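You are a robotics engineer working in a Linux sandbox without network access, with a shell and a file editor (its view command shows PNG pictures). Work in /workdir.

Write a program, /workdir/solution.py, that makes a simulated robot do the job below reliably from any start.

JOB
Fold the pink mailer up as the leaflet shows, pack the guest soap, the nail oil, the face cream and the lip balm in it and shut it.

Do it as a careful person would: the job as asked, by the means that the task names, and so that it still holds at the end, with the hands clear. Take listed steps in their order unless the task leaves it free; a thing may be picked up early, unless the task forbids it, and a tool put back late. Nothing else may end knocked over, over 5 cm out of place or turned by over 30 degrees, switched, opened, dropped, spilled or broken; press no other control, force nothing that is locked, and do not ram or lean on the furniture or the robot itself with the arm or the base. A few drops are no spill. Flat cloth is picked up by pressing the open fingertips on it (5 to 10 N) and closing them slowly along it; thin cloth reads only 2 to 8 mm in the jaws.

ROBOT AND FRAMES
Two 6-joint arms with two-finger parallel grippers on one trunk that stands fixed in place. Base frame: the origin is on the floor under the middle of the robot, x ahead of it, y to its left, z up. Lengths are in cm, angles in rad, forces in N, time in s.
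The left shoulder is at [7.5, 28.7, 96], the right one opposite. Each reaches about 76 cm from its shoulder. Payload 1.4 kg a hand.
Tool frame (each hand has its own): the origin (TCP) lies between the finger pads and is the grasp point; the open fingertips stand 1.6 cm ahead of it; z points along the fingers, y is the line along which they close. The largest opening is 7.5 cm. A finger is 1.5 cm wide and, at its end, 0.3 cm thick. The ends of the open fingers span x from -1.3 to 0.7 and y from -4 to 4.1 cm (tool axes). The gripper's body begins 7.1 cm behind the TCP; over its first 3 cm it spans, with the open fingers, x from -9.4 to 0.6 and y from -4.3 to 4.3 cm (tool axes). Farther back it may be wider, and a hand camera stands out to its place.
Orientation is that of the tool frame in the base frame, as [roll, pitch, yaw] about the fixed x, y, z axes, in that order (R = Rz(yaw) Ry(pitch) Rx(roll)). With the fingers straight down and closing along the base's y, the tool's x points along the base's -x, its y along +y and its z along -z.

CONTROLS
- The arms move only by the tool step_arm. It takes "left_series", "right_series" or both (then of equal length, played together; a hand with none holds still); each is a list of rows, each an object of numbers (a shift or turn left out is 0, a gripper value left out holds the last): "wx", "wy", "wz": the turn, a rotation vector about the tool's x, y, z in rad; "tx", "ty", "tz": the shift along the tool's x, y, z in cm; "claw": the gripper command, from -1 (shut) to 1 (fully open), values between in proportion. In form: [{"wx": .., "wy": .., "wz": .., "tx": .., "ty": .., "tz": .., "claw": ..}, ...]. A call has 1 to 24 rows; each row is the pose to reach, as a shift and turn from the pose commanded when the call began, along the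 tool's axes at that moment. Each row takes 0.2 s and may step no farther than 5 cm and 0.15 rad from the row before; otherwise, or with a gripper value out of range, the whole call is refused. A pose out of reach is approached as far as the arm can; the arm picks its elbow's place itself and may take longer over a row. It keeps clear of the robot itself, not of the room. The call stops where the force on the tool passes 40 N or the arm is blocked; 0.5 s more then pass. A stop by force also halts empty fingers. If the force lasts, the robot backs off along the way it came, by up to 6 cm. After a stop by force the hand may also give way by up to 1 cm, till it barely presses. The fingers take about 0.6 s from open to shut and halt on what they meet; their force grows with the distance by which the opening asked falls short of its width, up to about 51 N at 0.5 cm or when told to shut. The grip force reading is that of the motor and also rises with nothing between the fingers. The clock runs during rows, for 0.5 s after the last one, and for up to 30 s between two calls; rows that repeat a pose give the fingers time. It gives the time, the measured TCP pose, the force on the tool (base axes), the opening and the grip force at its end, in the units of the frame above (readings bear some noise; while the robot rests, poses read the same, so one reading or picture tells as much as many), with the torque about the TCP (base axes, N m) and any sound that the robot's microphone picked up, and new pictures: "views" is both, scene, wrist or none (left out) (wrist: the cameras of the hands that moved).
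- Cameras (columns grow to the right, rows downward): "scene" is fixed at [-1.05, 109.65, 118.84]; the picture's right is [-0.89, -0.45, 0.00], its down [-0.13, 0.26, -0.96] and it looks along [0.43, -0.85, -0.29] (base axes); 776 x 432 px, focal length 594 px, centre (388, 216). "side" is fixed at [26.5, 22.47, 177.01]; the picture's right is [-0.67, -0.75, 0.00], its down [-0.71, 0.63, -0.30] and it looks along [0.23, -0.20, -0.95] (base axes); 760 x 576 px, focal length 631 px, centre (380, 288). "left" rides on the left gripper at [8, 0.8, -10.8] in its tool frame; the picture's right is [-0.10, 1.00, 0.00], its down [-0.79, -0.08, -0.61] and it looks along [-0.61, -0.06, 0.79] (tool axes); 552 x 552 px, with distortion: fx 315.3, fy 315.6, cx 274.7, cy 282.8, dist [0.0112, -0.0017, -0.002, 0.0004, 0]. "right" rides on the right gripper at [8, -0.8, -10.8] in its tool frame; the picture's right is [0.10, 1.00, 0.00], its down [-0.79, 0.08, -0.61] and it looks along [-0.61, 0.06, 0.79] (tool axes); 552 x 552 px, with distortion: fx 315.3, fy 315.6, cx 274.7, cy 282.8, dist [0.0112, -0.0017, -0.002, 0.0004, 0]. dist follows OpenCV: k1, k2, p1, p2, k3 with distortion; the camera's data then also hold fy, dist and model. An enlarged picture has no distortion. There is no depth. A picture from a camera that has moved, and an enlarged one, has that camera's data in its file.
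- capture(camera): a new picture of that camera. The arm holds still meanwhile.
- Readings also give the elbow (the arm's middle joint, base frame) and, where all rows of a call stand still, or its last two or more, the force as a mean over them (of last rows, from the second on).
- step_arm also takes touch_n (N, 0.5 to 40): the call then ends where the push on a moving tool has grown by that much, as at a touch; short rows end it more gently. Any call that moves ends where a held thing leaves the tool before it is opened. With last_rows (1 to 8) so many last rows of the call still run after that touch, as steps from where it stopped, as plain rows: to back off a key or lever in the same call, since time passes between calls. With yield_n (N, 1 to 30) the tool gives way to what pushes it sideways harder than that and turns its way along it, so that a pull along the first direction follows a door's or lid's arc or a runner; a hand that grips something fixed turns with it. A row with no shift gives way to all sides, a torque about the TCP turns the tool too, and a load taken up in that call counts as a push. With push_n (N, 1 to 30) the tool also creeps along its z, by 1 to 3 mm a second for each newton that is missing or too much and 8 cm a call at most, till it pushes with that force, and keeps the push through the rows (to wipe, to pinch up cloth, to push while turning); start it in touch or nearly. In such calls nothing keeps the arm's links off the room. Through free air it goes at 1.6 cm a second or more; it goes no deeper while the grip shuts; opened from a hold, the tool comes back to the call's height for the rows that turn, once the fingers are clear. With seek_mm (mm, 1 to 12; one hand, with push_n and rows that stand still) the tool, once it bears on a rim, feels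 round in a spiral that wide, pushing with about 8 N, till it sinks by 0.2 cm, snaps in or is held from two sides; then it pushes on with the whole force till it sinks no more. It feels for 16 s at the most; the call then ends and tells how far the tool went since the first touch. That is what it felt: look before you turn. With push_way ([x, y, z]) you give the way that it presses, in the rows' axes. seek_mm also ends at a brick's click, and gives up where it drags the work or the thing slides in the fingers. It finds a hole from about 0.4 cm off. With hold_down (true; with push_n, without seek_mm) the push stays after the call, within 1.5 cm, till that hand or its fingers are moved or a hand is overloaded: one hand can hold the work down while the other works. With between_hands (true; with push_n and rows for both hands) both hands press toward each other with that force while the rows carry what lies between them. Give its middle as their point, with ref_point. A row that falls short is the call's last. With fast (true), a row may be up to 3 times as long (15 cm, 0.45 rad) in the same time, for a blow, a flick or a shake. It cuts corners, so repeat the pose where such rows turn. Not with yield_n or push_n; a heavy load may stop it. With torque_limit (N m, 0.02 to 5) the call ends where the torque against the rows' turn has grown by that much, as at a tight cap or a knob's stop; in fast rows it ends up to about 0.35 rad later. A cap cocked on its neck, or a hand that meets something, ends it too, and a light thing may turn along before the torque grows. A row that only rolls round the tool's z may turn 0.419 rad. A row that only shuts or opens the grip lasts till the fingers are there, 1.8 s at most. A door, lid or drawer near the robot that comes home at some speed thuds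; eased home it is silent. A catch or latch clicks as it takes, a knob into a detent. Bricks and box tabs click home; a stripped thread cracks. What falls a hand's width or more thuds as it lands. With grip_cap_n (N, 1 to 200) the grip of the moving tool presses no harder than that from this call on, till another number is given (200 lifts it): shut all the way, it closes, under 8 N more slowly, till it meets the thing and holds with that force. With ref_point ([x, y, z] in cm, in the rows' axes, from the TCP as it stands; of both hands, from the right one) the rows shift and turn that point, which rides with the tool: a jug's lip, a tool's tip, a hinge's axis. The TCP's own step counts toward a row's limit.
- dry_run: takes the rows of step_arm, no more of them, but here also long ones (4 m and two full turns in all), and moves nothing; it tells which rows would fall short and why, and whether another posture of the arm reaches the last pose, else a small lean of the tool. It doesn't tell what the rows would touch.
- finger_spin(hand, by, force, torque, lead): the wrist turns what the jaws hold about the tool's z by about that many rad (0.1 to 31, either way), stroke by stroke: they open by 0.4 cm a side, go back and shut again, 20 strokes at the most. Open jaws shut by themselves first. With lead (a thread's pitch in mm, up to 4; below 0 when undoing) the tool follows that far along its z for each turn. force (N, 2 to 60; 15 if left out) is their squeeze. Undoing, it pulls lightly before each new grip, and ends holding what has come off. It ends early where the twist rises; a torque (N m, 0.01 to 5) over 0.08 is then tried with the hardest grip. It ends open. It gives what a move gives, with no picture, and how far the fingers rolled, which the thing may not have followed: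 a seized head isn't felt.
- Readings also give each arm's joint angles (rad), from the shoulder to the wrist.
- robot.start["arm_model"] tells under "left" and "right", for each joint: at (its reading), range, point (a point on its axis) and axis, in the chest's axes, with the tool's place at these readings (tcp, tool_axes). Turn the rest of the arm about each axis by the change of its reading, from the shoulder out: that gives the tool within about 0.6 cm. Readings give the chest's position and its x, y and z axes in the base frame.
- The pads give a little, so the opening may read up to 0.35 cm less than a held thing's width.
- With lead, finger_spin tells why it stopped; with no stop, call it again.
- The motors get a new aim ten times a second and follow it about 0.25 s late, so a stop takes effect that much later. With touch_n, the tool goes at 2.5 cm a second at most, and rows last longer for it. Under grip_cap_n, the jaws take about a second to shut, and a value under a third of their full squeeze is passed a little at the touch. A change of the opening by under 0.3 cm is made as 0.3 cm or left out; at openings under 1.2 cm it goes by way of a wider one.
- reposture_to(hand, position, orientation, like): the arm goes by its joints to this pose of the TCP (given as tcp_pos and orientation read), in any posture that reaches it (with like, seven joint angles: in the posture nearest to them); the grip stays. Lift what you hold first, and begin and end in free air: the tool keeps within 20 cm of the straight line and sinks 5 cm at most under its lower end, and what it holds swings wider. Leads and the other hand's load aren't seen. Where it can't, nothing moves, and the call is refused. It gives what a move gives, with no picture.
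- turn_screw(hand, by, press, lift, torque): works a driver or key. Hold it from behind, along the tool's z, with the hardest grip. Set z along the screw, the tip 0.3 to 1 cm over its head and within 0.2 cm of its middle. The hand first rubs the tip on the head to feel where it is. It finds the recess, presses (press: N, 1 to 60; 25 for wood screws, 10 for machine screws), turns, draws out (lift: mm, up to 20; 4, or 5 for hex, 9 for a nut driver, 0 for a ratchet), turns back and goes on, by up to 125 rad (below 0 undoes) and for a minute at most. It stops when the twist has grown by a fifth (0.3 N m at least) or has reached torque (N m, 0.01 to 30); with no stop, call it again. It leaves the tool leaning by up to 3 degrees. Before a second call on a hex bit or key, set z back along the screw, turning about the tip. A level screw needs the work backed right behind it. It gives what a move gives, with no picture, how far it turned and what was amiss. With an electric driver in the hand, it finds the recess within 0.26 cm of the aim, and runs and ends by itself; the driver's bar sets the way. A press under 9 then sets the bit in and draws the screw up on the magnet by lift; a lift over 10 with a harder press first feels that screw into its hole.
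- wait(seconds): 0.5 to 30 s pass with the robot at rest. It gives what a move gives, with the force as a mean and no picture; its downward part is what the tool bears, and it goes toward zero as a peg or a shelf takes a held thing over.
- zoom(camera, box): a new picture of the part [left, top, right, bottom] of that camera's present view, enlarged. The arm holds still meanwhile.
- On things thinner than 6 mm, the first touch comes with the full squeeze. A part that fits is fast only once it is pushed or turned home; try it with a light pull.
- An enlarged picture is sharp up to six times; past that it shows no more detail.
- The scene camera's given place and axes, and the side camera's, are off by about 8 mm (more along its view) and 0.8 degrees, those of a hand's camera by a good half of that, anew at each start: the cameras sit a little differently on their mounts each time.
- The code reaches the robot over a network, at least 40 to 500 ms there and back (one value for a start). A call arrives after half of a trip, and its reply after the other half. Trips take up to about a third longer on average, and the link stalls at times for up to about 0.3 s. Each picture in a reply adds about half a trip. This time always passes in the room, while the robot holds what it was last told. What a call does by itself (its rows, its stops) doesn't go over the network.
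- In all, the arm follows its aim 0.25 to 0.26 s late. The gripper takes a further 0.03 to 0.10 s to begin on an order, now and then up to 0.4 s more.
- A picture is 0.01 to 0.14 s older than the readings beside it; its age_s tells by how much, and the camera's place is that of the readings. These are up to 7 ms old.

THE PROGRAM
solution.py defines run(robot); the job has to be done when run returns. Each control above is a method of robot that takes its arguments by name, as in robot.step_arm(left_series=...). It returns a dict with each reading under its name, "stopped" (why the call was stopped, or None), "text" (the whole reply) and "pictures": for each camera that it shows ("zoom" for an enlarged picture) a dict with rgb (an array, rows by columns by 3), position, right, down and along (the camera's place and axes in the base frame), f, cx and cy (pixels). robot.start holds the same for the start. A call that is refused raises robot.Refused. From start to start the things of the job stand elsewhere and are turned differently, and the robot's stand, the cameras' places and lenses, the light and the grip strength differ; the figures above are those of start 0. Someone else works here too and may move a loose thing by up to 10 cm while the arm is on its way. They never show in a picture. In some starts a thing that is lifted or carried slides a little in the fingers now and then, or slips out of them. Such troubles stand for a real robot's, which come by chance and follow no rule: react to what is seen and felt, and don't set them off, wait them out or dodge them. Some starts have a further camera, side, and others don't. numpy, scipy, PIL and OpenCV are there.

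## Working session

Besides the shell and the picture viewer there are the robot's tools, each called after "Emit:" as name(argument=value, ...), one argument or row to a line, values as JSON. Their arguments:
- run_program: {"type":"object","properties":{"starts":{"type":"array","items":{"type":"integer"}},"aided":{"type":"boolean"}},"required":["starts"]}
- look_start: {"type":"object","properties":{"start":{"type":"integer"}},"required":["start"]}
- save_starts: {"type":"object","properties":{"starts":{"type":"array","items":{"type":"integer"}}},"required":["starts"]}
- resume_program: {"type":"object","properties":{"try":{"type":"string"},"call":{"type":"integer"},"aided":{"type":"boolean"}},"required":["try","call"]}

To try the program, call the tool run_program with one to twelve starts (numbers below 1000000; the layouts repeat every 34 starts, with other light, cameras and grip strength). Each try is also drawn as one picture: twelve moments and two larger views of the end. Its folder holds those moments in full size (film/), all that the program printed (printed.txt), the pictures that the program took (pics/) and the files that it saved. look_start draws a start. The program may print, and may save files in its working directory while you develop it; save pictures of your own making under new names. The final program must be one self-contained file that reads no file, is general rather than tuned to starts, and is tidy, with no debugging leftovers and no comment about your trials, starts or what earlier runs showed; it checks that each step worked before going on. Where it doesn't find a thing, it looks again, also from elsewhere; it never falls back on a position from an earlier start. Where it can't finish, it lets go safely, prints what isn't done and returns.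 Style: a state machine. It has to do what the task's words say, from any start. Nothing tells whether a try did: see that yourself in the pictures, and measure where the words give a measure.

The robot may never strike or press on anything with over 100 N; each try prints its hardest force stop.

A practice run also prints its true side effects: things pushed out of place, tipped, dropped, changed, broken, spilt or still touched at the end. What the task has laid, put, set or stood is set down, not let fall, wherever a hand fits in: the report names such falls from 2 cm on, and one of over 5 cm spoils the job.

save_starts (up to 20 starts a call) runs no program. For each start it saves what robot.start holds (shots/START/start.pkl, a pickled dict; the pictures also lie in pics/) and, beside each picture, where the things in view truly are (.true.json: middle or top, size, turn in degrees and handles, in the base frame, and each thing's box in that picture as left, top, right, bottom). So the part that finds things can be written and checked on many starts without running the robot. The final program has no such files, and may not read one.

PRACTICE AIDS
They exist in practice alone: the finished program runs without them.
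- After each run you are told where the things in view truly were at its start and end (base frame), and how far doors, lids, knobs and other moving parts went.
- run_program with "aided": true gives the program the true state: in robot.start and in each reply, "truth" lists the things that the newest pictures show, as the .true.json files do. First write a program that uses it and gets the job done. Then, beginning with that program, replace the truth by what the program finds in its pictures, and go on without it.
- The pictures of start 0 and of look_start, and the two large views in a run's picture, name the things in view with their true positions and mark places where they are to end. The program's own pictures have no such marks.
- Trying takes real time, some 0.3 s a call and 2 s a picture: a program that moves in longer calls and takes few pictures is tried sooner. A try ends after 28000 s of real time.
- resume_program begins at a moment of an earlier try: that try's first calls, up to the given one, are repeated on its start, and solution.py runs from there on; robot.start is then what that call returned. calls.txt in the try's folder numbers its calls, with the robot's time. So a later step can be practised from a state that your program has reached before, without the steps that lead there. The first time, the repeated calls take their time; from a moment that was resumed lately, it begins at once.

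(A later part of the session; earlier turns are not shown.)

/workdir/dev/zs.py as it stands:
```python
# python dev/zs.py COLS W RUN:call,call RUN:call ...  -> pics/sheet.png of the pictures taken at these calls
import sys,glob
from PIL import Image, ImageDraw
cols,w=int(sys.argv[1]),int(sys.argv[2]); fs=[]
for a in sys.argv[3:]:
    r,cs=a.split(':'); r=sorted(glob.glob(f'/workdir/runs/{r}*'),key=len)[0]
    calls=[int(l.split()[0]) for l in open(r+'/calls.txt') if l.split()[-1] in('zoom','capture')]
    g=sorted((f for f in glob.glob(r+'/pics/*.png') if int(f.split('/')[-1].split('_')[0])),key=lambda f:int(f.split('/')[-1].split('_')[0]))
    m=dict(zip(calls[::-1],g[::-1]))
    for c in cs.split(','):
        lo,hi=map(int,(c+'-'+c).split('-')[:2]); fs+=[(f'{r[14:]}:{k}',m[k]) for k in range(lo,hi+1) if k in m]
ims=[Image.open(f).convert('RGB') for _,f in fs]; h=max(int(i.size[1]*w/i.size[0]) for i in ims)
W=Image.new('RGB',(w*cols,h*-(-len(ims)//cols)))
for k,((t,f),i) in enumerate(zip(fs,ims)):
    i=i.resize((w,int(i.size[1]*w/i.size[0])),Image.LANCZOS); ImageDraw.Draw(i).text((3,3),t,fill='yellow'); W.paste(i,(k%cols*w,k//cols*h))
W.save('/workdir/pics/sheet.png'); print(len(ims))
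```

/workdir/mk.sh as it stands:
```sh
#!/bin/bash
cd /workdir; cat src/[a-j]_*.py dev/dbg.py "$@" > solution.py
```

```bash
cd /workdir && cat src/b_box.py && cat src/g_plan.py src/h_bench.py
```

```text
# ---------------------------------------------------------------- the mailer

CARD = 0.3
HALF_DEPTH, HALF_WIDTH = 5.68, 9.33
YIELD = np.array([0.8, 1.1, 0])  # N cm at which each cm of a crease along u or v gives way


def _arc(u, v, radius, first, last, count):
    return [(u + radius * np.cos(a), v + radius * np.sin(a)) for a in np.linspace(first, last, count) * DEG]


def _both_halves(half):
    return half + [(u, -v) for u, v in half[::-1] if abs(v) > 1e-6]


def _make_panels():
    """For each panel of the flat blank: its parent, a point and the axis of its crease, and its outline."""
    panels = {
        'base': (None, (0, 0), (1, 0), _both_halves([(-5.68, 9.33), (5.68, 9.33)])),
        'front': ('base', (-5.68, 0), (0, 1),
                  _both_halves([(-5.68, 9.0), (-11.43, 9.0)] + _arc(-11.43, 0, 1.05, 90, 0, 4))),
        'back': ('base', (5.68, 0), (0, -1), _both_halves([(5.68, 9.0), (11.4, 9.0)])),
        'lid': ('back', (11.4, 0), (0, -1), _both_halves([(11.4, 8.2), (22.3, 8.2)])),
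        'tuck': ('lid', (22.3, 0), (0, -1), _both_halves([(22.3, 7.73)] + _arc(25.25, 5.53, 2.2, 90, 0, 5)))}
    ear = [(6.0, 9.0), (6.0, 13.75), (6.4, 14.22), (9.65, 14.22), (11.05, 11.7), (11.25, 9.0)]
    wing = [(11.65, 8.2), (12.1, 9.65), (13.0, 10.85), (14.4, 12.0), (16.25, 13.07), (19.93, 13.07), (21.65, 8.2)]
    for side, s in SIDE.items():
        for name, parent, crease, outline in (
                ('front ear', 'front', 9.0, [(-u, v) for u, v in ear]),
                ('back ear', 'back', 9.0, ear),
                ('outer', 'base', 9.33, [(-5.78, 9.33), (5.78, 9.33), (5.78, 15.15), (-5.78, 15.15)]),
                ('top', f'{side} outer', 15.15, [(-5.38, 15.15), (5.38, 15.15), (5.35, 15.85), (-5.35, 15.85)]),
                ('inner', f'{side} top', 15.85, [(-5.35, 15.85), (5.35, 15.85), (5.05, 21.37), (4.0, 21.37), (3.8, 21.7),
                                                (2.1, 21.7), (1.9, 21.37), (-1.9, 21.37), (-2.1, 21.7), (-3.8, 21.7),
                                                (-4.0, 21.37), (-5.05, 21.37)]),
                ('wing', 'lid', 8.2, wing)):
            panels[f'{side} {name}'] = (parent, (0, s * crease), (s, 0), [(u, s * v) for u, v in outline])
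    return panels


PANELS = _make_panels()
NAMES = list(PANELS)
PARENT = [NAMES.index(p[0]) if p[0] else -1 for p in PANELS.values()]
CREASE_AT = np.array([(*p[1], 0.0) for p in PANELS.values()])
CREASE_AXIS = np.array([(*p[2], 0.0) for p in PANELS.values()])
OUTLINES = [np.array([(u, v, 0.0) for u, v in p[3]]) for p in PANELS.values()]
CREASE_MOMENT = {name: np.ptp(outline[np.abs((outline - at) @ np.cross(axis, EZ)) < 0.01] @ (axis * YIELD))
                 for name, outline, at, axis in list(zip(NAMES, OUTLINES, CREASE_AT, CREASE_AXIS))[1:]}
HULLS = [ConvexHull(outline[:, :2]).equations for outline in OUTLINES]


def _ancestry():
    """[i, j] tells whether panel i moves with the crease of panel j."""
    moves = np.eye(len(NAMES), dtype=bool)
    for i in range(1, len(NAMES)):
        moves[i] |= moves[PARENT[i]]
    return moves


def _panel_chart():
    chart = np.full((1000, 1000), 255, np.uint8)
    for i, outline in enumerate(OUTLINES):
        cv2.fillPoly(chart, [np.round((outline[:, :2] + [15, 25]) * 320).astype(np.int32)], i, shift=4)
    return chart


MOVES_WITH = _ancestry()
PANEL_CHART = _panel_chart()


def panel_at(points):
    """The number of the panel at these points of the flat blank; 255 off it."""
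    cell = np.clip(np.nan_to_num((points[..., :2] + [15, 25]) * 20 + 0.5), 0, 999).astype(int)
    return PANEL_CHART[cell[..., 1], cell[..., 0]]


def _rim_samples(spacing=0.5):
    """Points along all outlines: their panel, place, outward direction, and whether they lie on a cut edge."""
    rows = []
    for i, outline in enumerate(OUTLINES):
        ends = np.roll(outline, -1, 0)
        winding = np.sign(np.cross(outline, ends)[:, 2].sum())
        for a, b in zip(outline, ends):
            count = int(np.linalg.norm(b - a) / spacing)
            outward = winding * np.cross(unit(b - a), EZ)
            rows += [(i, a + (b - a) * (k + 0.5) / count, outward) for k in range(count)]
    panel, point, outward = map(np.array, zip(*rows))
    return panel, point, outward, panel_at(point + 0.12 * outward) == 255


def _face_samples():
    points = np.array([(u, v, 0.0) for u in np.arange(-11.3, 28) for v in np.arange(-21.0, 22)])
    panel = panel_at(points)
    return np.r_[panel[panel != 255], RIM_PANEL[RIM_CUT]], np.r_[points[panel != 255], RIM_POINT[RIM_CUT]]


RIM_PANEL, RIM_POINT, RIM_OUT, RIM_CUT = _rim_samples()
FACE_PANEL, FACE_POINT = _face_samples()


class Mailer:
    """The mailer's place (x, y, yaw), its creases' angles (in degrees when indexed) and the panel that it lies on."""

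    def __init__(self, place, angles=None, lying='base'):
        self.place = np.array(place, float)
        self.lying = lying
        self.angles = np.zeros(len(NAMES)) if angles is None else np.array(angles, float)

    def __getitem__(self, name):
        return self.angles[NAMES.index(name)] / DEG

    def changed(self, angles=(), place=None, lying='base'):
        other = Mailer(self.place if place is None else place, self.angles, lying)
        for name, angle in dict(angles).items():
            other.angles[NAMES.index(name)] = angle * DEG
        return other

    @property
    def pose(self):
        return on_table(self.place)

    def frames(self):
        """For each panel, the pose that takes it from the flat blank to where it is."""
        folds = np.tile(np.eye(4), (len(NAMES), 1, 1))
        folds[:, :3, :3] = Rotation.from_rotvec(CREASE_AXIS * self.angles[:, None]).as_matrix()
        folds[:, :3, 3] = CREASE_AT - np.einsum('nij,nj->ni', folds[:, :3, :3], CREASE_AT)
        for i in range(1, len(NAMES)):
            folds[i] = folds[PARENT[i]] @ folds[i]
        return self.pose @ shift(z=CARD / 2) @ inv(folds[NAMES.index(self.lying)]) @ folds

    def frame(self, name):
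        """One panel's pose in the mailer's own frame."""
        return inv(self.pose) @ self.frames()[NAMES.index(name)]

    def points(self):
        """Points all over the card."""
        return apply(self.frames()[FACE_PANEL], FACE_POINT[:, None])[:, 0]

    def distance(self, points, panels=NAMES):
        """How far points are from the card."""
        flat = np.ascontiguousarray(points.reshape(-1, 3).T, np.float32)
        nearest = np.full(flat.shape[1], np.inf, np.float32)
        for name, back, hull in zip(NAMES, inv(self.frames()), HULLS):
            if name in panels:
                planes = np.r_[back[2:3], hull @ back[[0, 1, 3]]].astype(np.float32)
                beyond = planes[:, :3] @ flat + planes[:, 3:]
                nearest = np.minimum(nearest, beyond[0]**2 + np.maximum(beyond[1:].max(0), 0)**2)
        return np.sqrt(nearest).reshape(points.shape[:-1]) - CARD / 2

    def by_crease(self, name, along, radius, angle=None, behind=0.0):
        """A point of the mailer's frame on a panel folded to an angle, or so far behind its outer face."""
        i = NAMES.index(name)
        shape = self if angle is None else self.changed({name: angle})
        flat = CREASE_AT[i] + np.multiply.outer(along, np.abs(CREASE_AXIS[i])) + radius * np.cross(EZ, CREASE_AXIS[i])
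        return apply(inv(self.pose) @ shape.frames()[i], np.atleast_2d(flat - (behind + CARD / 2) * EZ))


# ---------------------------------------------------------------- planning

HOLD_FORCE = np.array([0, 0, -19.0])
HOLD_TWIST = 13.0  # N cm that a hold bears for each cm between its fingers


def sliding(forces):
    """What is left of pushes on the card after the friction that they cause themselves."""
    level = forces * [1, 1, 0]
    return unit(level) * np.maximum(np.linalg.norm(level, axis=-1) + 0.4 * np.minimum(forces[..., 2], 0), 0)[..., None]


def worth(margins):
    """Rates margins that are scaled so that 1 is plenty; any that is used up rules a choice out."""
    margins = np.nan_to_num(np.array(np.broadcast_arrays(*margins)), nan=-1.0)
    return np.where(margins.min(0) > 0, -(np.maximum(1 - margins, 0)**2).sum(0), -np.inf)


@dataclasses.dataclass
class Plan:
    """A hand and a way for a stroke, and the pose and opening with which the other hand holds the card down."""
    score: float
    place: np.ndarray
    hand: str
    way: int
    hold: tuple


class Planner:
    """Chooses among the ways of one stroke, wherever the mailer lies."""

    def __init__(self, rig, stroke):
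        self.rig, self.stroke, self.held = rig, stroke, stroke.keys[0].held
        merits = worth([stroke.gaps / 1.2]) - stroke.costs
        self.ways = np.argsort(-merits)[:min(np.isfinite(merits).sum(), 3000)]
        self.merits = merits[self.ways]
        self.poses, self.openings, self.forces = (
            np.stack([getattr(key, part)[self.ways] for key in stroke.keys], 1) for part in ('pose', 'opening', 'force'))
        holds = []
        while self.held and len(holds) < 30 and sum(len(found[0]) for found in holds) < 3000:
            holds.append(self._some_holds())
        self.holds = [np.concatenate(part) for part in zip(*holds)]

    def _some_holds(self, count=6000):
        """Poses and openings with both fingertips on card that stays flat, and the hand's gaps to what moves."""
        shapes = sorted((key.shape for key in self.stroke.keys if key.held), key=lambda shape: -shape.angles.sum())
        flat = np.flatnonzero(np.all([shape.frames()[:, 2, 2] > np.cos(8 * DEG) for shape in shapes], 0))
        low, high = self.stroke.hold_area
        u, v, heading, pitch, openings = self.rig.random.uniform([*low, -180, -56, 2], [*high, 180, 30, 7], (count, 5)).T
        poses, gaps = hand_pose(spot(u, v, CARD), heading, 0, pitch), np.full(count, 9.0)
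        for x, y in itertools.product((-1, 1), (-1j, 1j)):
            corner = u + 1j * v + (x + y * (openings / 2 + 0.7)) * np.exp(1j * heading * DEG)
            gaps[~np.isin(panel_at(np.c_[corner.real, corner.imag]), flat)] = 0
        for shape, height in [(shape, 0) for shape in shapes[::2]] + [(self.stroke.mailer, 0), (self.stroke.mailer, 3)]:
            clear = gaps > 0.3
            gaps[clear] = np.minimum(gaps[clear], card_gaps(shape, shift(z=height) @ poses[clear], openings[clear], np.array(NAMES)[flat], 6))
        return poses[gaps > 0.3], openings[gaps > 0.3], gaps[gaps > 0.3]

    def room_gaps(self, balls):
        """Gaps to the room and the robot; the fingers may touch the bare table."""
        gaps = self.rig.room.gaps(balls)
        touching = (gaps >= balls[..., 2] - BALL_RADII - TABLE - 0.01) & (gaps > -0.1) & (BEHIND_TIP < 6)
        return np.minimum(np.where(touching, 9.0, gaps).min(-1), body_gap(balls))

    def wrist_gaps(self, balls, place, keys):
        """Gaps between the card and the wrist or forearm, which are given for each of these keys."""
        behind = (BEHIND_TIP >= 20) & (BEHIND_TIP <= 30)
        balls = apply(self.stroke.mailer.pose @ inv(on_table(place)), balls[..., behind, :])
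        return np.min([(key.shape.distance(balls[:, k]) - BALL_RADII[behind]).min(1) for k, key in enumerate(keys)], 0) + 0.5

    def _workers(self, hand, place, most):
        """The best ways for a hand on its own: their scores, numbers and balls."""
        model, count = self.rig.arms[hand].model, len(self.stroke.keys)
        rows = np.arange(len(self.ways))
        for key in (0, -1, count // 3, 2 * count // 3):
            rows = rows[ease(model.joints(on_table(place) @ self.poses[rows, key])) > 0.04]
        rows = rows[:20 * most]
        q = model.joints(on_table(place) @ self.poses[rows])
        told = q + yielding(hand, q, self.forces[rows] @ on_table(place)[:3, :3].T)
        room = np.minimum(ease(q), joint_room(told) + 0.03).min(1)
        good = (room > 0.04) & (np.abs(np.diff(q, axis=1)).max((1, 2)) < 1.5)
        rows, room = rows[good], room[good]
        balls, told = (arm_balls(model, angles[good], self.openings[rows]) for angles in (q, told))
        gaps = np.min([self.room_gaps(balls).min(1), body_gap(told).min(1), self.wrist_gaps(balls, place, self.stroke.keys)], 0)
        scores = worth([room / 0.2, gaps / 1.5]) + self.merits[rows]
        held = [key.held for key in self.stroke.keys]
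        return [(scores[k], rows[k], np.r_[balls[k, held], told[k, held]]) for k in np.argsort(-scores)[:most] if np.isfinite(scores[k])]

    def _holders(self, hand, place, most):
        """Holds that a hand can take on its own: their scores, numbers and balls."""
        model, (poses, openings, gaps) = self.rig.arms[hand].model, self.holds
        off_base = np.maximum(np.abs(poses[:, :2, 3]) - [HALF_DEPTH, HALF_WIDTH], 0).max(1)
        poses = on_table(place) @ poses
        room = np.minimum(*(ease(model.joints(shift(z=height) @ poses), 0.6) for height in (-3, 3)))
        rows = np.flatnonzero((room > 0.02) & (self.rig.room.depth[grid_cells(poses[:, :3, 3])] > 1 + openings / 2))
        rows = rows[np.argsort(-np.minimum(room[rows], 0.2), kind='stable')[:most]]
        q = model.joints(poses[rows])
        told = q + yielding(hand, q, HOLD_FORCE)
        balls, room = arm_balls(model, q, openings[rows]), np.fmin(room[rows], joint_room(told))
        keys = self.stroke.keys[::2]
        gaps = np.minimum(gaps[rows], self.wrist_gaps(np.repeat(balls[:, None], len(keys), 1), place, keys))
        margins = [room / 0.2, self.room_gaps(balls) / 1.5, gaps / 2.0, (body_gap(arm_balls(model, told, openings[rows])) - 0.5) / 2.5]
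        return worth(margins) - off_base[rows] / 80, rows, balls

    def plan(self, place, effort=12):
        """The best plan with the mailer at a place, or None."""
        best = None
        for hand in SIDE:
            workers = self._workers(hand, place, effort)
            if workers and self.held:
                hold_scores, holds, hold_balls = self._holders(OTHER[hand], place, 25 * effort)
                poses, openings = self.holds[0][holds], self.holds[1][holds]
                if not np.isfinite(hold_scores).any():
                    continue
            for score, row, balls in workers:
                hold = None
                if best is not None and score < best.score:
                    break
                if self.held:
                    levers = self.poses[row, :, :3, 3] - poses[:, None, :3, 3]
                    strain = np.abs(np.cross(levers, sliding(self.forces[row]))[..., 2]).max(1) / (HOLD_TWIST * openings)
                    scores = hold_scores + 0.6 * worth([1 - strain])
                    scores[gap_between(hold_balls, balls[len(balls) // 2]) < 1.5] = -np.inf
                    free = np.isfinite(scores)
                    scores[free] += worth([(gap_between(hold_balls[free], balls) - 1.5) / 3])
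                    score, hold = score + scores.max(), (poses[scores.argmax()], openings[scores.argmax()])
                if np.isfinite(score) and (best is None or score > best.score):
                    best = Plan(score, place, hand, self.ways[row], hold)
        return best

    def other_places(self, wanted=8):
        """Plans with the mailer moved to where there is room for it, the best first."""
        mailer, random, room = self.stroke.mailer, self.rig.random, self.rig.room
        places = random.uniform([24, -4, -130 * DEG], [54, 36, 150 * DEG], (5000, 3))
        places = places[room.conflicts(mailer, places, 3, 1.0) == 0]
        costs = (np.abs(places[:, 2] - mailer.place[2]) / 5 + np.abs(places[:, 2] - 20 * DEG) / 8
                 + np.linalg.norm(places[:, :2] - mailer.place[:2], axis=1) / 150
                 + np.linalg.norm(places[:, :2] - [34, 4], axis=1) / 80)
        plans = []
        for k in np.argsort(costs + random.uniform(0, 0.3, len(costs)))[:500]:
            plan = self.plan(places[k], 4)
            if plan is not None:
                plans.append((plan.score - costs[k], plan))
                if sum(plan.score > -0.6 for _, plan in plans) + len(plans) / 5 > wanted:
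                    break
        return [plan for _, plan in sorted(plans, key=lambda entry: -entry[0])]


# ---------------------------------------------------------------- working on the mailer

PARKED = {'left': np.array([-0.7, -0.25, 1.7, 1.3, np.pi / 2, 0]), 'right': np.array([-0.2, -0.25, 1.7, 1.3, np.pi / 2, 0])}


class Bench:
    """Carries out strokes on the mailer and keeps track of it."""

    def __init__(self, rig):
        self.rig = rig
        self.mailer = None
        self.holder = self.held = None

    def rows(self, hand, poses, openings, forces):
        q = self.rig.arms[hand].model.joints(poses)
        q = q + yielding(hand, q, forces)
        return np.c_[q, np.broadcast_to(openings, len(q))]

    def follow(self, hand, poses, openings, forces=np.zeros((1, 3))):
        """Moves a hand along poses at which it pushes with these forces; a hand that holds the card braces against them."""
        paths = {hand: self.rows(hand, poses, openings, forces)}
        if self.holder == OTHER[hand] and np.abs(forces).max() > 0:
            bracing = HOLD_FORCE - 0.7 * sliding(forces)
            paths[self.holder] = self.rows(self.holder, self.held[None], self.rig.arms[self.holder].opening, bracing)
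        self.rig.play(paths)

    def park(self, hand):
        if self.holder == hand:
            self.let_go()
        if np.abs(self.rig.arms[hand].aim - PARKED[hand]).max() > 0.01:
            self.rig.travel(hand, PARKED[hand], mailer=self.mailer)

    def approach(self, hand, poses, openings, park=True):
        """Brings a hand to the first of these poses, with the other hand out of the way of them all."""
        arm, other = self.rig.arms[hand], self.rig.arms[OTHER[hand]]
        q = arm.model.joints(poses)
        if park and self.holder is None and gap_between(arm_balls(arm.model, q, openings), other.balls()).min() < 6:
            self.park(other.hand)
        self.rig.travel(hand, q[0], np.ravel(openings)[0], self.mailer)

    def hold(self, hand, pose, opening):
        poses = shift(z=np.r_[3, 2, 1.2, 0.6, 0.2, np.zeros(6)]) @ self.mailer.pose @ pose
        self.approach(hand, poses, opening)
        self.holder, self.held = hand, poses[-1]
        self.follow(hand, poses, opening, np.outer(np.clip(np.arange(7 - len(poses), 7) / 6, 0, 1), HOLD_FORCE))

    def let_go(self):
        if self.holder is not None:
            arm, self.holder = self.rig.arms[self.holder], None
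            self.follow(arm.hand, shift(z=[0, 0, 0, 0.5, 1.5, 3]) @ self.held, arm.opening,
                        np.outer([0.6, 0.3, 0, 0, 0, 0], HOLD_FORCE))

    def back_off(self, hand):
        """Takes a hand out of the mailer, along its fingers, from wherever a move has ended."""
        arm = self.rig.arms[hand]
        opening = min(arm.jaws + 2, WIDE) if arm.jaws < 1.5 else arm.jaws
        rows = self.rows(hand, arm.pose @ shift(z=-np.r_[0, 0, 0, 0:8]), opening, 0 * EZ)
        rows = rows[np.logical_and.accumulate(joint_room(rows[:, :6]) > 0)]
        if len(rows):
            with contextlib.suppress(Trouble):
                self.rig.play({hand: rows})

    def make(self, stroke, plan):
        self.let_go()
        if plan.hold is not None:
            self.hold(OTHER[plan.hand], *plan.hold)
        else:
            self.park(OTHER[plan.hand])
        self.approach(plan.hand, self.mailer.pose @ np.array([key.pose[plan.way] for key in stroke.keys]),
                      np.array([key.opening[plan.way] for key in stroke.keys]))
        try:
            self.play(stroke, plan.hand, plan.way)
        except Trouble:
            self.back_off(plan.hand)
            self.let_go()
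            raise

    def play(self, stroke, hand, way):
        """Goes through a stroke's keys, in as few calls as its pauses allow."""
        legs = []
        for k, key in list(enumerate(stroke.keys))[1:]:
            legs.append(stroke.leg(way, k))
            last = key is stroke.keys[-1]
            letting_go = not last and key.held and not stroke.keys[k + 1].held
            if last or letting_go or key.dwell:
                poses, openings, forces = map(np.concatenate, zip(*legs))
                poses, forces = self.mailer.pose @ poses, forces @ self.mailer.pose[:3, :3].T
                self.follow(hand, poses, openings, forces)
                self.mailer, legs = key.shape.changed(place=self.mailer.place, lying=key.shape.lying), []
                if key.dwell:
                    self.dwell(hand, poses[-1], openings[-1], forces[-1], key.dwell)
            if letting_go:
                self.park(OTHER[hand])

    def dwell(self, hand, pose, opening, force, seconds):
        """Checks that a hand has met the card where it should, makes up for what it lags, and waits."""
        arm = self.rig.arms[hand]
        lag = tip_of(pose) - tip_of(arm.loaded_pose(force))
        if np.linalg.norm(lag) > 2.5 or lag @ unit(force) < -1.6:
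            raise Trouble(f'the {hand} hand has lost the card')
        if seconds > 3 and lag @ unit(force) > 0.2:
            self.follow(hand, (shift(*min(lag @ unit(force), 1.2) * unit(force)) @ pose)[None], opening, force[None])
        if seconds >= 1:
            self.rig.wait(seconds - 0.5)

    def slide_paths(self, goal):
        """Series of places over which the mailer gets to a goal without meeting anything."""
        room, start = self.rig.room, self.mailer.place
        allowed = room.conflicts(self.mailer, start)
        for attempt in range(200):
            stops = start + np.r_[0, np.sort(self.rig.random.random(2)), 1][:, None] * (goal - start)
            stops[1:3] += self.rig.random.normal([-5, 3, 0], [4, 6, 0.1], (2, 3)) * min(attempt / 30, 1)
            size = np.linalg.norm(np.diff(stops, axis=0) * [1, 1, 20], axis=1)
            path = subdivided(stops, np.ceil(size / 1.5))
            if (room.conflicts(self.mailer, path) <= (allowed + 2) * (np.arange(len(path)) < 3)).all():
                yield path

    def slides(self, goals):
        """Paths to the goals, best first, and then paths that go only part of the way."""
        for share, goal in itertools.product((1.0, 0.55, 0.3), goals[:6]):
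            for path in itertools.islice(self.slide_paths(goal), 3):
                yield np.r_[[self.mailer.place], path[:int(np.ceil(share * len(path)))]]

    def carry(self, goals):
        """Takes the mailer by its front wall toward one of the goals."""
        self.let_go()
        stroke = taking_front(self.mailer, self.rig.random).leave()
        planner = Planner(self.rig, stroke)
        for path in self.slides(goals):
            places, clear, grips = shift(z=0.3) @ on_table(path), planner.poses[:, :1], planner.poses[:, 2:3]
            poses = np.concatenate([places[0] @ clear, places[::3] @ grips, places[-1] @ clear], 1)
            choices = []
            for hand, arm in self.rig.arms.items():
                q = arm.model.joints(poses)
                gaps = planner.room_gaps(arm_balls(arm.model, q, 3.5)).min(1)
                scores = worth([ease(q).min(1) / 0.2, gaps / 1.5, 1.5 - np.abs(np.diff(q, axis=1)).max((1, 2))]) + planner.merits
                choices.append((scores.max(), hand, scores.argmax()))
            score, hand, row = max(choices)
            if np.isfinite(score):
                way, leaving, stroke.keys = planner.ways[row], stroke.keys[2:], stroke.keys[:3]
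                self.park(OTHER[hand])
                self.approach(hand, poses[row], 3.5)
                self.play(stroke, hand, way)
                self.follow(hand, places @ grips[row], 0.0)
                self.mailer, stroke.keys = self.mailer.changed(place=path[-1]), leaving
                self.play(stroke, hand, way)
                return True
        return False

    def _draggers(self, hand, path, count=300):
        """Ways for shut fingertips to ride on the flat blank along a path: their scores, points, poses and balls."""
        rig, model = self.rig, self.rig.arms[hand].model
        points = rig.random.permutation(FACE_POINT[cdist(FACE_POINT, RIM_POINT[RIM_CUT]).min(1) > 2])[:count] + CARD * EZ
        points = points[self.mailer.distance(apply(self.mailer.pose, points)) < 0.3]
        tips = np.swapaxes(apply(on_table(path), points), 0, 1)
        bearing = np.arctan2(tips[..., 1] - 30 * SIDE[hand], tips[..., 0] - 6) / DEG
        pitch = rig.random.uniform(-25, 5, (len(points), 1)) - np.clip(np.hypot(tips[..., 1] - 30 * SIDE[hand], tips[..., 0] - 6).max(1, keepdims=True) - 44, 0, 8)
        poses = hand_pose(tips.reshape(-1, 3), bearing.ravel(), 0, np.broadcast_to(pitch, bearing.shape).ravel()).reshape(*bearing.shape, 4, 4)
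        q = model.joints(poses)
        balls = arm_balls(model, q, 0.0)
        card = self.mailer.distance(apply(self.mailer.pose @ inv(on_table(path)), balls)) - BALL_RADII
        room = np.minimum(np.where(BEHIND_TIP < 6, 9, np.minimum(card, rig.room.gaps(balls))).min(-1), body_gap(balls)).min(1)
        scores = worth([ease(q, 0.7).min(1) / 0.2, room / 1.5, (rig.room.depth[grid_cells(tips)].min(1) - 1.5) / 2])
        return [part[np.isfinite(scores)][:60] for part in (scores, points, poses, balls)]

    def drag(self, goals):
        """Both hands press lightly on the flat blank and slide it toward one of the goals."""
        self.let_go()
        for path in self.slides(goals):
            left, right = (self._draggers(hand, path) for hand in SIDE)
            scores = left[0][:, None] + right[0] + worth([(cdist(left[1], right[1]) - 12) / 12])
            for i, j in np.transpose(np.unravel_index(np.argsort(-scores, None), scores.shape))[:300]:
                if np.isfinite(scores[i, j]) and all(gap_between(a, b) > 3 for a, b in zip(left[3][i], right[3][j])):
                    self._slide({'left': left[2][i], 'right': right[2][j]})
                    self.mailer = self.mailer.changed(place=path[-1])
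                    return True
        return False

    def _slide(self, tracks):
        paths = {}
        for hand, track in tracks.items():
            self.approach(hand, shift(z=3) @ track[:1], 0.0, park=hand == 'left')
            pull = 3.3 * unit(np.gradient(track[:, :3, 3], axis=0)) - 5 * EZ
            landing = shift(z=[2, 1.2, 0.6, 0.2, 0, 0, 0])
            pressing = np.outer([0, 0, 0, 0, 0, 2.5, 5], -EZ)
            q = self.rig.arms[hand].model.joints(np.r_[landing @ track[0], track, landing[::-1] @ track[-1], [shift(z=3.5) @ track[-1]]])
            paths[hand] = np.c_[q + yielding(hand, q, np.r_[pressing, pull, pressing[::-1], [0 * EZ]]), np.zeros(len(q))]
        self.rig.play(paths)

    def perform(self, design, *details):
        """Makes a stroke, after moving the mailer if the hands cannot work well where it is."""
        for least in (-0.9, -1.2, -1.6, -np.inf, -np.inf):
            stroke = design(self.mailer, self.rig.random, *details)
            planner = Planner(self.rig, stroke)
            plan = planner.plan(self.mailer.place)
            if plan is None or plan.score < least:
                goals = [other.place for other in planner.other_places() if plan is None or other.score > plan.score + 0.4]
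                if goals and (self.mailer['front'] > 45 and self.carry(goals) or self.drag(goals)):
                    self.look()
                    continue
            if plan is not None:
                return self.make(stroke, plan)
        raise Trouble('the hands cannot get at the mailer')
```

```bash
cd /workdir
cat src/e_rig.py; grep CHECK runs/037_start18/log.txt | tr '\n' ' '; cat rs.sh; grep -n "^28[0-6]" runs/037_start18/calls.txt | cut -c1-100
```

```text
# ---------------------------------------------------------------- moving

class Arm:
    """One arm's model and what it was last told."""

    def __init__(self, hand, start):
        self.hand = hand
        self.read(start)
        picture = start['pictures'][hand]
        camera = shift(*picture['position'])
        camera[:3, :3] = Rotation.from_matrix(np.array([picture[k] for k in ('right', 'down', 'along')]).T).as_matrix()
        self.model = ArmModel(hand, inv(tool_pose(hand, self.q)) @ camera)
        self.balance = WhiteBalance()
        self.lags = [np.array([0.25, 0.84, 0.49, 0.55, 0.46, 0.44]) * DEG]
        self.opening = self.jaws
        self.forget_aim()

    def read(self, reply):
        pose = shift(*reply[f'{self.hand}_tcp_pos'])
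        pose[:3, :3] = Rotation.from_euler('xyz', reply[f'{self.hand}_orientation']).as_matrix()
        self.q = joint_angles(self.hand, pose)
        if np.isnan(self.q).any():
            self.q = np.delete(reply[f'{self.hand}_joint angles'], 2)
        self.jaws = reply[f'{self.hand}_opening']

    def forget_aim(self):
        self.aim, self.told, self.way, self.adrift = self.q, self.q, np.zeros(6), True

    @property
    def pose(self):
        return self.model.tool(self.q, self.way)

    def loaded_pose(self, force):
        return self.model.tool(self.q - UNREAD_GIVE * yielding(self.hand, self.q, force), self.way)

    @property
    def aimed_pose(self):
        return self.model.tool(self.aim)

    def balls(self):
        return arm_balls(self.model, self.q, self.jaws)

    def orders(self, path):
        """The angles to ask for along a path: each joint is led by as much as its friction holds it back."""
        lead = np.median(self.lags, 0) - self.model.errors[ArmModel.BACKLASH]
        orders = []
        for q in path:
            self.way = np.where(np.abs(q - self.aim) > 2e-4, np.sign(q - self.aim), self.way)
            self.aim = q
            orders.append(np.clip(q + lead * self.way, JOINT_LOW + 0.01, JOINT_HIGH - 0.01))
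        return np.array(orders)


def strides(poses):
    """The shift and the turn from each pose to the next."""
    six = as_six(inv(poses[:-1]) @ poses[1:])
    return np.linalg.norm(six[:, :3], axis=1), np.linalg.norm(six[:, 3:], axis=1)


def subdivided(rows, counts):
    """The rows after the first, with each step cut into so many equal ones."""
    return np.concatenate([np.linspace(a, b, int(n) + 1)[1:] for a, b, n in zip(rows[:-1], rows[1:], counts)])


class Rig:
    """Moves the arms along true poses and takes views."""

    def __init__(self, robot):
        self.robot = robot
        self.arms = {hand: Arm(hand, robot.start) for hand in SIDE}
        self.room = Room()
        self.random = np.random.default_rng(0)
        self.reply = robot.start

    def note(self, reply):
        self.reply = reply
        for arm in self.arms.values():
            arm.read(reply)

    def view(self, hand, picture=None):
        arm = self.arms[hand]
        picture = picture or self.robot.capture(camera=hand)['pictures'][hand]
        balls = np.r_[np.c_[arm.balls(), BALL_RADII + 0.35][BEHIND_TIP < 10],
                      np.c_[self.arms[OTHER[hand]].balls(), BALL_RADII + 0.5]]
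        return View(picture, arm.balance, hand, arm.q, arm.way, arm.model.camera(arm.q, arm.way), balls)

    def wait(self, seconds):
        self.note(self.robot.wait(seconds=float(seconds)))

    def play(self, paths):
        """Runs paths of rows (six joint angles and the opening), one for each hand that moves."""
        length = max(len(path) for path in paths.values())
        orders, counts = {}, np.ones(length)
        for hand, path in paths.items():
            arm = self.arms[hand]
            path = np.asarray(path)[np.minimum(np.arange(length), len(path) - 1)]
            if joint_room(path[:, :6]).min() < -0.03:
                raise Trouble(f'the {hand} arm cannot reach')
            orders[hand] = np.r_[[[*arm.told, arm.opening]], np.c_[arm.orders(path[:, :6]), path[:, 6]]]
            far, turned = strides(tool_pose(hand, orders[hand][:, :6]))
            counts = np.maximum(counts, np.ceil(np.maximum(far / 4.6, turned / 0.14)))
        orders = {hand: subdivided(rows, counts) for hand, rows in orders.items()}
        for first in range(0, int(counts.sum()), 24):
            series = {}
            for hand, rows in orders.items():
                arm, rows = self.arms[hand], rows[first:first + 24]
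                steps = as_six(inv(tool_pose(hand, arm.told)) @ tool_pose(hand, rows[:, :6]))
                claws = np.clip(2 * rows[:, 6] / WIDE - 1, -1, 1)
                series[f'{hand}_series'] = [dict(zip(('tx', 'ty', 'tz', 'wx', 'wy', 'wz', 'claw'), map(float, row)))
                                            for row in np.c_[steps, claws]]
                arm.told, arm.opening = rows[-1, :6], rows[-1, 6]
            self.note(self.robot.step_arm(**series))
            if self.reply['stopped'] or 'hand out of reach' in self.reply['text']:
                for hand in orders:
                    self.arms[hand].forget_aim()
                raise Trouble(f'a move was cut short: {self.reply["stopped"] or "out of reach"}')

    def clearance(self, hand, q, opening, mailer=None):
        """For each posture, the smallest gap to the room, the other arm and the card."""
        balls = arm_balls(self.arms[hand].model, q, opening)
        gap = np.min([self.room.gaps(balls).min(-1), body_gap(balls), gap_between(balls, self.arms[OTHER[hand]].balls()) - 1.5], 0)
        if mailer is not None:
            gap = np.minimum(gap, (mailer.distance(balls) - BALL_RADII).min(-1))
        return gap

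    def detour(self, hand, ends, size):
        """Random postures between two ends: the hand draws back from each, and swings out by about this much."""
        model = self.arms[hand].model
        up, back = self.random.uniform(0, [[8], [10]], (2, 2)) * self.random.integers(0, 2, (2, 2))
        drawn = shift(z=up) @ model.tool(ends) @ shift(z=-back)
        near = model.joints(drawn)
        far = model.joints(shift(*size * (self.random.normal(0, 6, (2, 3)) + [-5, 3 * SIDE[hand], 7]).T) @ drawn)
        far = far + self.random.uniform(0, 0.4) * (far[::-1] - far) * self.random.integers(0, 2, (2, 1))
        vias = np.r_[near[:1], far, near[1:]]
        return np.r_[ends[:1], np.clip(vias[np.isfinite(vias).all(1)], JOINT_LOW + 0.06, JOINT_HIGH - 0.06), ends[1:]]

    def route(self, hand, goal, opening, mailer=None, margin=1.5):
        """A path of joint angles through free air to the goal."""
        if joint_room(goal) < 0:
            raise Trouble(f'the {hand} arm cannot reach')
        ends = np.array([self.arms[hand].aim, goal])
        end_gaps = self.clearance(hand, ends, opening, mailer)
        best, shortest, attempts = None, np.inf, 1500
        for attempt in itertools.takewhile(lambda count: count < attempts, itertools.count()):
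            stops = self.detour(hand, ends, self.random.uniform(0, min(0.4 + attempt / 40, 1.8))) if attempt else ends
            fine = np.r_[stops[:1], subdivided(stops, [12] * (len(stops) - 1))]
            far, turned = strides(tool_pose(hand, fine))
            time = np.r_[0, np.cumsum(np.maximum(far / 3.0, turned / 0.11) + 1e-6)]
            if time[-1] < shortest:
                ticks = np.linspace(0, time[-1], 2 * int(np.ceil(time[-1])) + 1)
                path = np.array([np.interp(ticks, time, column) for column in fine.T]).T
                needed = np.minimum(margin, np.minimum(end_gaps[0] + 0.3 * ticks, end_gaps[1] + 0.3 * ticks[::-1]) - 0.3)
                if (self.clearance(hand, path, opening, mailer) >= needed).all():
                    best, shortest, attempts = path[2::2], time[-1], min(attempts, attempt + 25 * bool(attempt))
        if best is None:
            raise Trouble(f'the {hand} arm finds no free way')
        return best

    def travel(self, hand, goal, opening=None, mailer=None, margin=1.5):
        opening = self.arms[hand].opening if opening is None else opening
        path = self.route(hand, goal, opening, mailer, margin)
        path = np.r_[path, path[-1:]]
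        self.play({hand: np.c_[path, np.full(len(path), opening)]})
        self.anchor(hand)

    def anchor(self, hand):
        """Rows count from the pose last commanded; after one fell short, that pose is set anew."""
        arm = self.arms[hand]
        if arm.adrift:
            pose = tool_pose(hand, arm.told)
            with contextlib.suppress(self.robot.Refused):
                self.note(self.robot.reposture_to(
                    hand=hand, position=pose[:3, 3].tolist(), like=np.insert(arm.told, 2, 0).tolist(),
                    orientation=Rotation.from_matrix(pose[:3, :3]).as_euler('xyz').tolist()))
                arm.adrift = False

    def viewpoints(self, hand, target, distances, mailer=None, margin=4.0, count=1500):
        """Free postures from which the hand's camera sees the target over the fingers."""
        model = self.arms[hand].model
        bearing = np.arctan2(target[1] - 30 * SIDE[hand], target[0] - 6)
        pitch, lean, roll = self.random.uniform([-60, -40, -100], [25, 40, 100], (count, 3)).T * DEG
        tools = turn(EZ, bearing) @ turn(EY, pitch) @ turn(EX, lean) @ turn(EZ, roll) @ DOWN
        sight = self.random.uniform(*distances, (count, 1)) * unit(np.array([0, -0.25, 1]))
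        aimed = apply(tools @ model.camera_mount, sight[:, None])[:, 0]
        q = model.joints(shift(*(target - aimed).T) @ tools)
        q = q[ease(q) > 0.1]
        return q[self.clearance(hand, q, WIDE, mailer) > margin]
CHECKPOINT 44 calibrated CHECKPOINT 56  CHECKPOINT 68  CHECKPOINT 95  CHECKPOINT 110  CHECKPOINT 126  CHECKPOINT 142  CHECKPOINT 154  CHECKPOINT 170  CHECKPOINT 183  CHECKPOINT 197  CHECKPOINT 213  CHECKPOINT 227  CHECKPOINT 242  CHECKPOINT 255  CHECKPOINT 271  CHECKPOINT 284  CHECKPOINT 295  CHECKPOINT 308  CHECKPOINT 336  CHECKPOINT 353  CHECKPOINT 374  #!/bin/bash
# ./rs.sh "RUN:CALL RUN:CALL" file...   builds a solution.py that resumes from one of these checkpoints
cd /workdir; L=$1; shift; ./mk.sh dev/x.py "$@"; echo "CK=[" >> solution.py
for k in $L; do echo "r'''$(cat runs/${k%:*}/ck$(printf %03d ${k#*:}).txt)'''," >> solution.py; done; echo "]" >> solution.py
280:280 638.5 s step_arm
281:281 638.6 s zoom
282:282 638.7 s zoom
283:283 641.4 s step_arm
284:284 641.5 s capture
285:285 644.5 s step_arm
286:286 647.2 s step_arm
```

```bash
cd /workdir && cat dev/r.py dev/tw.py; grep -n "^def \|^class \|^    def " dev/twin.py dev/t0.py src/a_base.py src/d_room.py | cut -c1-150; python dev/zs.py 3 500 037_start4:99,110 037_start18:328
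```

```text
exec(open('/workdir/dev/t0.py').read())
RD=1.3; RF=2; RP=[((93,22,8),1.6),((92,45,12),1.8),((88,70,18),2.2),((87,78,35),2.6),((88,78,55),3),((90,80,70),3)]
exec(os.environ.get('X',''))
def trial(k,verbose=0):
    R=np.random.default_rng(k); A={'front':R.uniform(*W),'back':R.uniform(*W),'left front ear':R.uniform(*EA),'left back ear':R.uniform(*EA),'right front ear':90,'right back ear':90,'left outer':29,'right outer':29}
    tw,rig,b=bench_for(4,A,(40,18,0)); b.mailer.place[:2]+=(e:=R.normal(0,.2,2)); st=rolling_side(b.mailer,R,'left'); p=Planner(rig,st).plan(b.mailer.place); out=[]
    def dwell(hand,pose,*a):
        m=tw.mailer(); out.append(brief({n:m[n] for n in NAMES if 'right' not in n})+str(np.round(tip_of(rig.arms[hand].pose)-tip_of(pose),1)))
    b.dwell=dwell
    if verbose:
        for key in st.keys[-12:]: key.dwell=.1
    Bench.make(b,st,p); print(k,brief(A)[:31],np.round(e[1],2),p.hand[0],'->','\n'.join(out))
W=globals().get('W',(70,85)); EA=globals().get('EA',(80,98))
for k in range(int(sys.argv[1]),int(sys.argv[2])): trial(k,len(sys.argv)>3)
# run the current solution.py (a resume program) on the twin: python dev/tw.py LAYOUT
exec(open('/workdir/solution.py').read()); import sys,os,glob; exec(open('/workdir/dev/twin.py').read()); log.echo=True; os.chdir('/tmp')
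tw=Twin(int(sys.argv[1])); _r=restore; Spy.twin=1; checkpoint=lambda *a:0
def restore(robot,txt):
    b=_r(robot,txt); b.off=np.eye(4); b.side=False
    for k,(h,a) in enumerate(b.rig.arms.items()):
        q=joint_angles(h,a.model.tool(a.aim)) if b.holder!=h else PARKED[h]; a.model.errors[:]=0; tw.d.qpos[tw.qa[h]:][:6]=tw.d.ctrl[8*k:][:6]=a.q=a.aim=a.told=q; tw.cmd[h]=tool_pose(h,q)
    tw.put(b.mailer); b.rig.note(tw.wait(.5)); return b
try: main(tw)
finally: tw.save(4,20)
dev/twin.py:4:def _v(a): return ' '.join(f'{x/100:.5f}' for x in np.ravel(a))
dev/twin.py:8:def twin_xml(T,edge):
dev/twin.py:24:    def panel(i):
dev/twin.py:47:class Twin:
dev/twin.py:50:    def __init__(s,n,edge=None):
dev/twin.py:58:    def put(s,ml):
dev/twin.py:61:    def mailer(s):
dev/twin.py:63:    def rep(s):
dev/twin.py:69:    def tick(s):
dev/twin.py:76:    def step_arm(s,**kw):
dev/twin.py:85:    def reposture_to(s,**k): return s.rep()
dev/twin.py:86:    def wait(s,seconds):
dev/twin.py:90:    def render(s,C,W,H,f,cx,cy):
dev/twin.py:94:    def roll(s,every,eye=(-40,25,25),at=(0,0,5),size=40):
dev/twin.py:96:    def snap(s):
dev/twin.py:100:    def save(s,cols=5,most=15):
dev/twin.py:104:    def capture(s,camera):
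dev/twin.py:107:    def say(s,tag=''):
dev/twin.py:109:def twin_rig(n):
dev/twin.py:113:def _truth(s):
dev/twin.py:116:def _zoom(s,camera,box):
dev/t0.py:2:def fmap(rig,st,places=((34,8),(40,8),(46,8),(40,18),(46,25)),yaws=range(-120,150,20)):
dev/t0.py:8:def bench_for(n,angles={},place=None):
dev/t0.py:10:    def look(*a): b.mailer=tw.mailer(); tw.say()
dev/t0.py:12:    def make(st,p): print(plan_text(st,p)); b.before(); mk(st,p)
src/a_base.py:24:def shift(x=0.0, y=0.0, z=0.0):
src/a_base.py:32:def turn(axis, angle):
src/a_base.py:40:def nudge(six):
src/a_base.py:47:def as_six(pose):
src/a_base.py:52:def apply(pose, points):
src/a_base.py:56:def unit(vectors):
src/a_base.py:60:def wrap(angle):
src/a_base.py:64:def on_table(place):
src/a_base.py:74:class Trouble(Exception):
src/a_base.py:92:def link_poses(hand, q):
src/a_base.py:105:def tool_pose(hand, q):
src/a_base.py:109:def tip_of(pose):
src/a_base.py:113:def joint_angles(hand, pose):
src/a_base.py:132:def joint_room(q):
src/a_base.py:137:def ease(q, elbow=0.85):
src/a_base.py:142:def gravity_torques(hand, q):
src/a_base.py:156:def yielding(hand, q, force):
src/a_base.py:165:class ArmModel:
src/a_base.py:175:    def __init__(self, hand, camera_mount):
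src/a_base.py:180:    def _foot(self, errors):
src/a_base.py:184:    def _bend(self, q, errors):
src/a_base.py:188:    def links(self, q, way=0.0, errors=None):
src/a_base.py:193:    def tool(self, q, way=0.0):
src/a_base.py:196:    def camera(self, q, way=0.0, errors=None):
src/a_base.py:200:    def joints(self, pose):
src/d_room.py:5:def _hand_balls():
src/d_room.py:26:def hand_balls(pose, opening):
src/d_room.py:30:def arm_balls(model, q, opening):
src/d_room.py:37:def _outer_balls():
src/d_room.py:49:def gap_between(balls, others):
src/d_room.py:57:def body_gap(balls):
src/d_room.py:67:def grid_cells(points):
src/d_room.py:72:class Room:
src/d_room.py:75:    def __init__(self):
src/d_room.py:79:    def set_heights(self, heights):
src/d_room.py:83:    def gaps(self, balls):
src/d_room.py:88:    def conflicts(self, mailer, places, margin=2, overhang=4.0):
src/d_room.py:96:    def survey(self, views, mailer):
3
```

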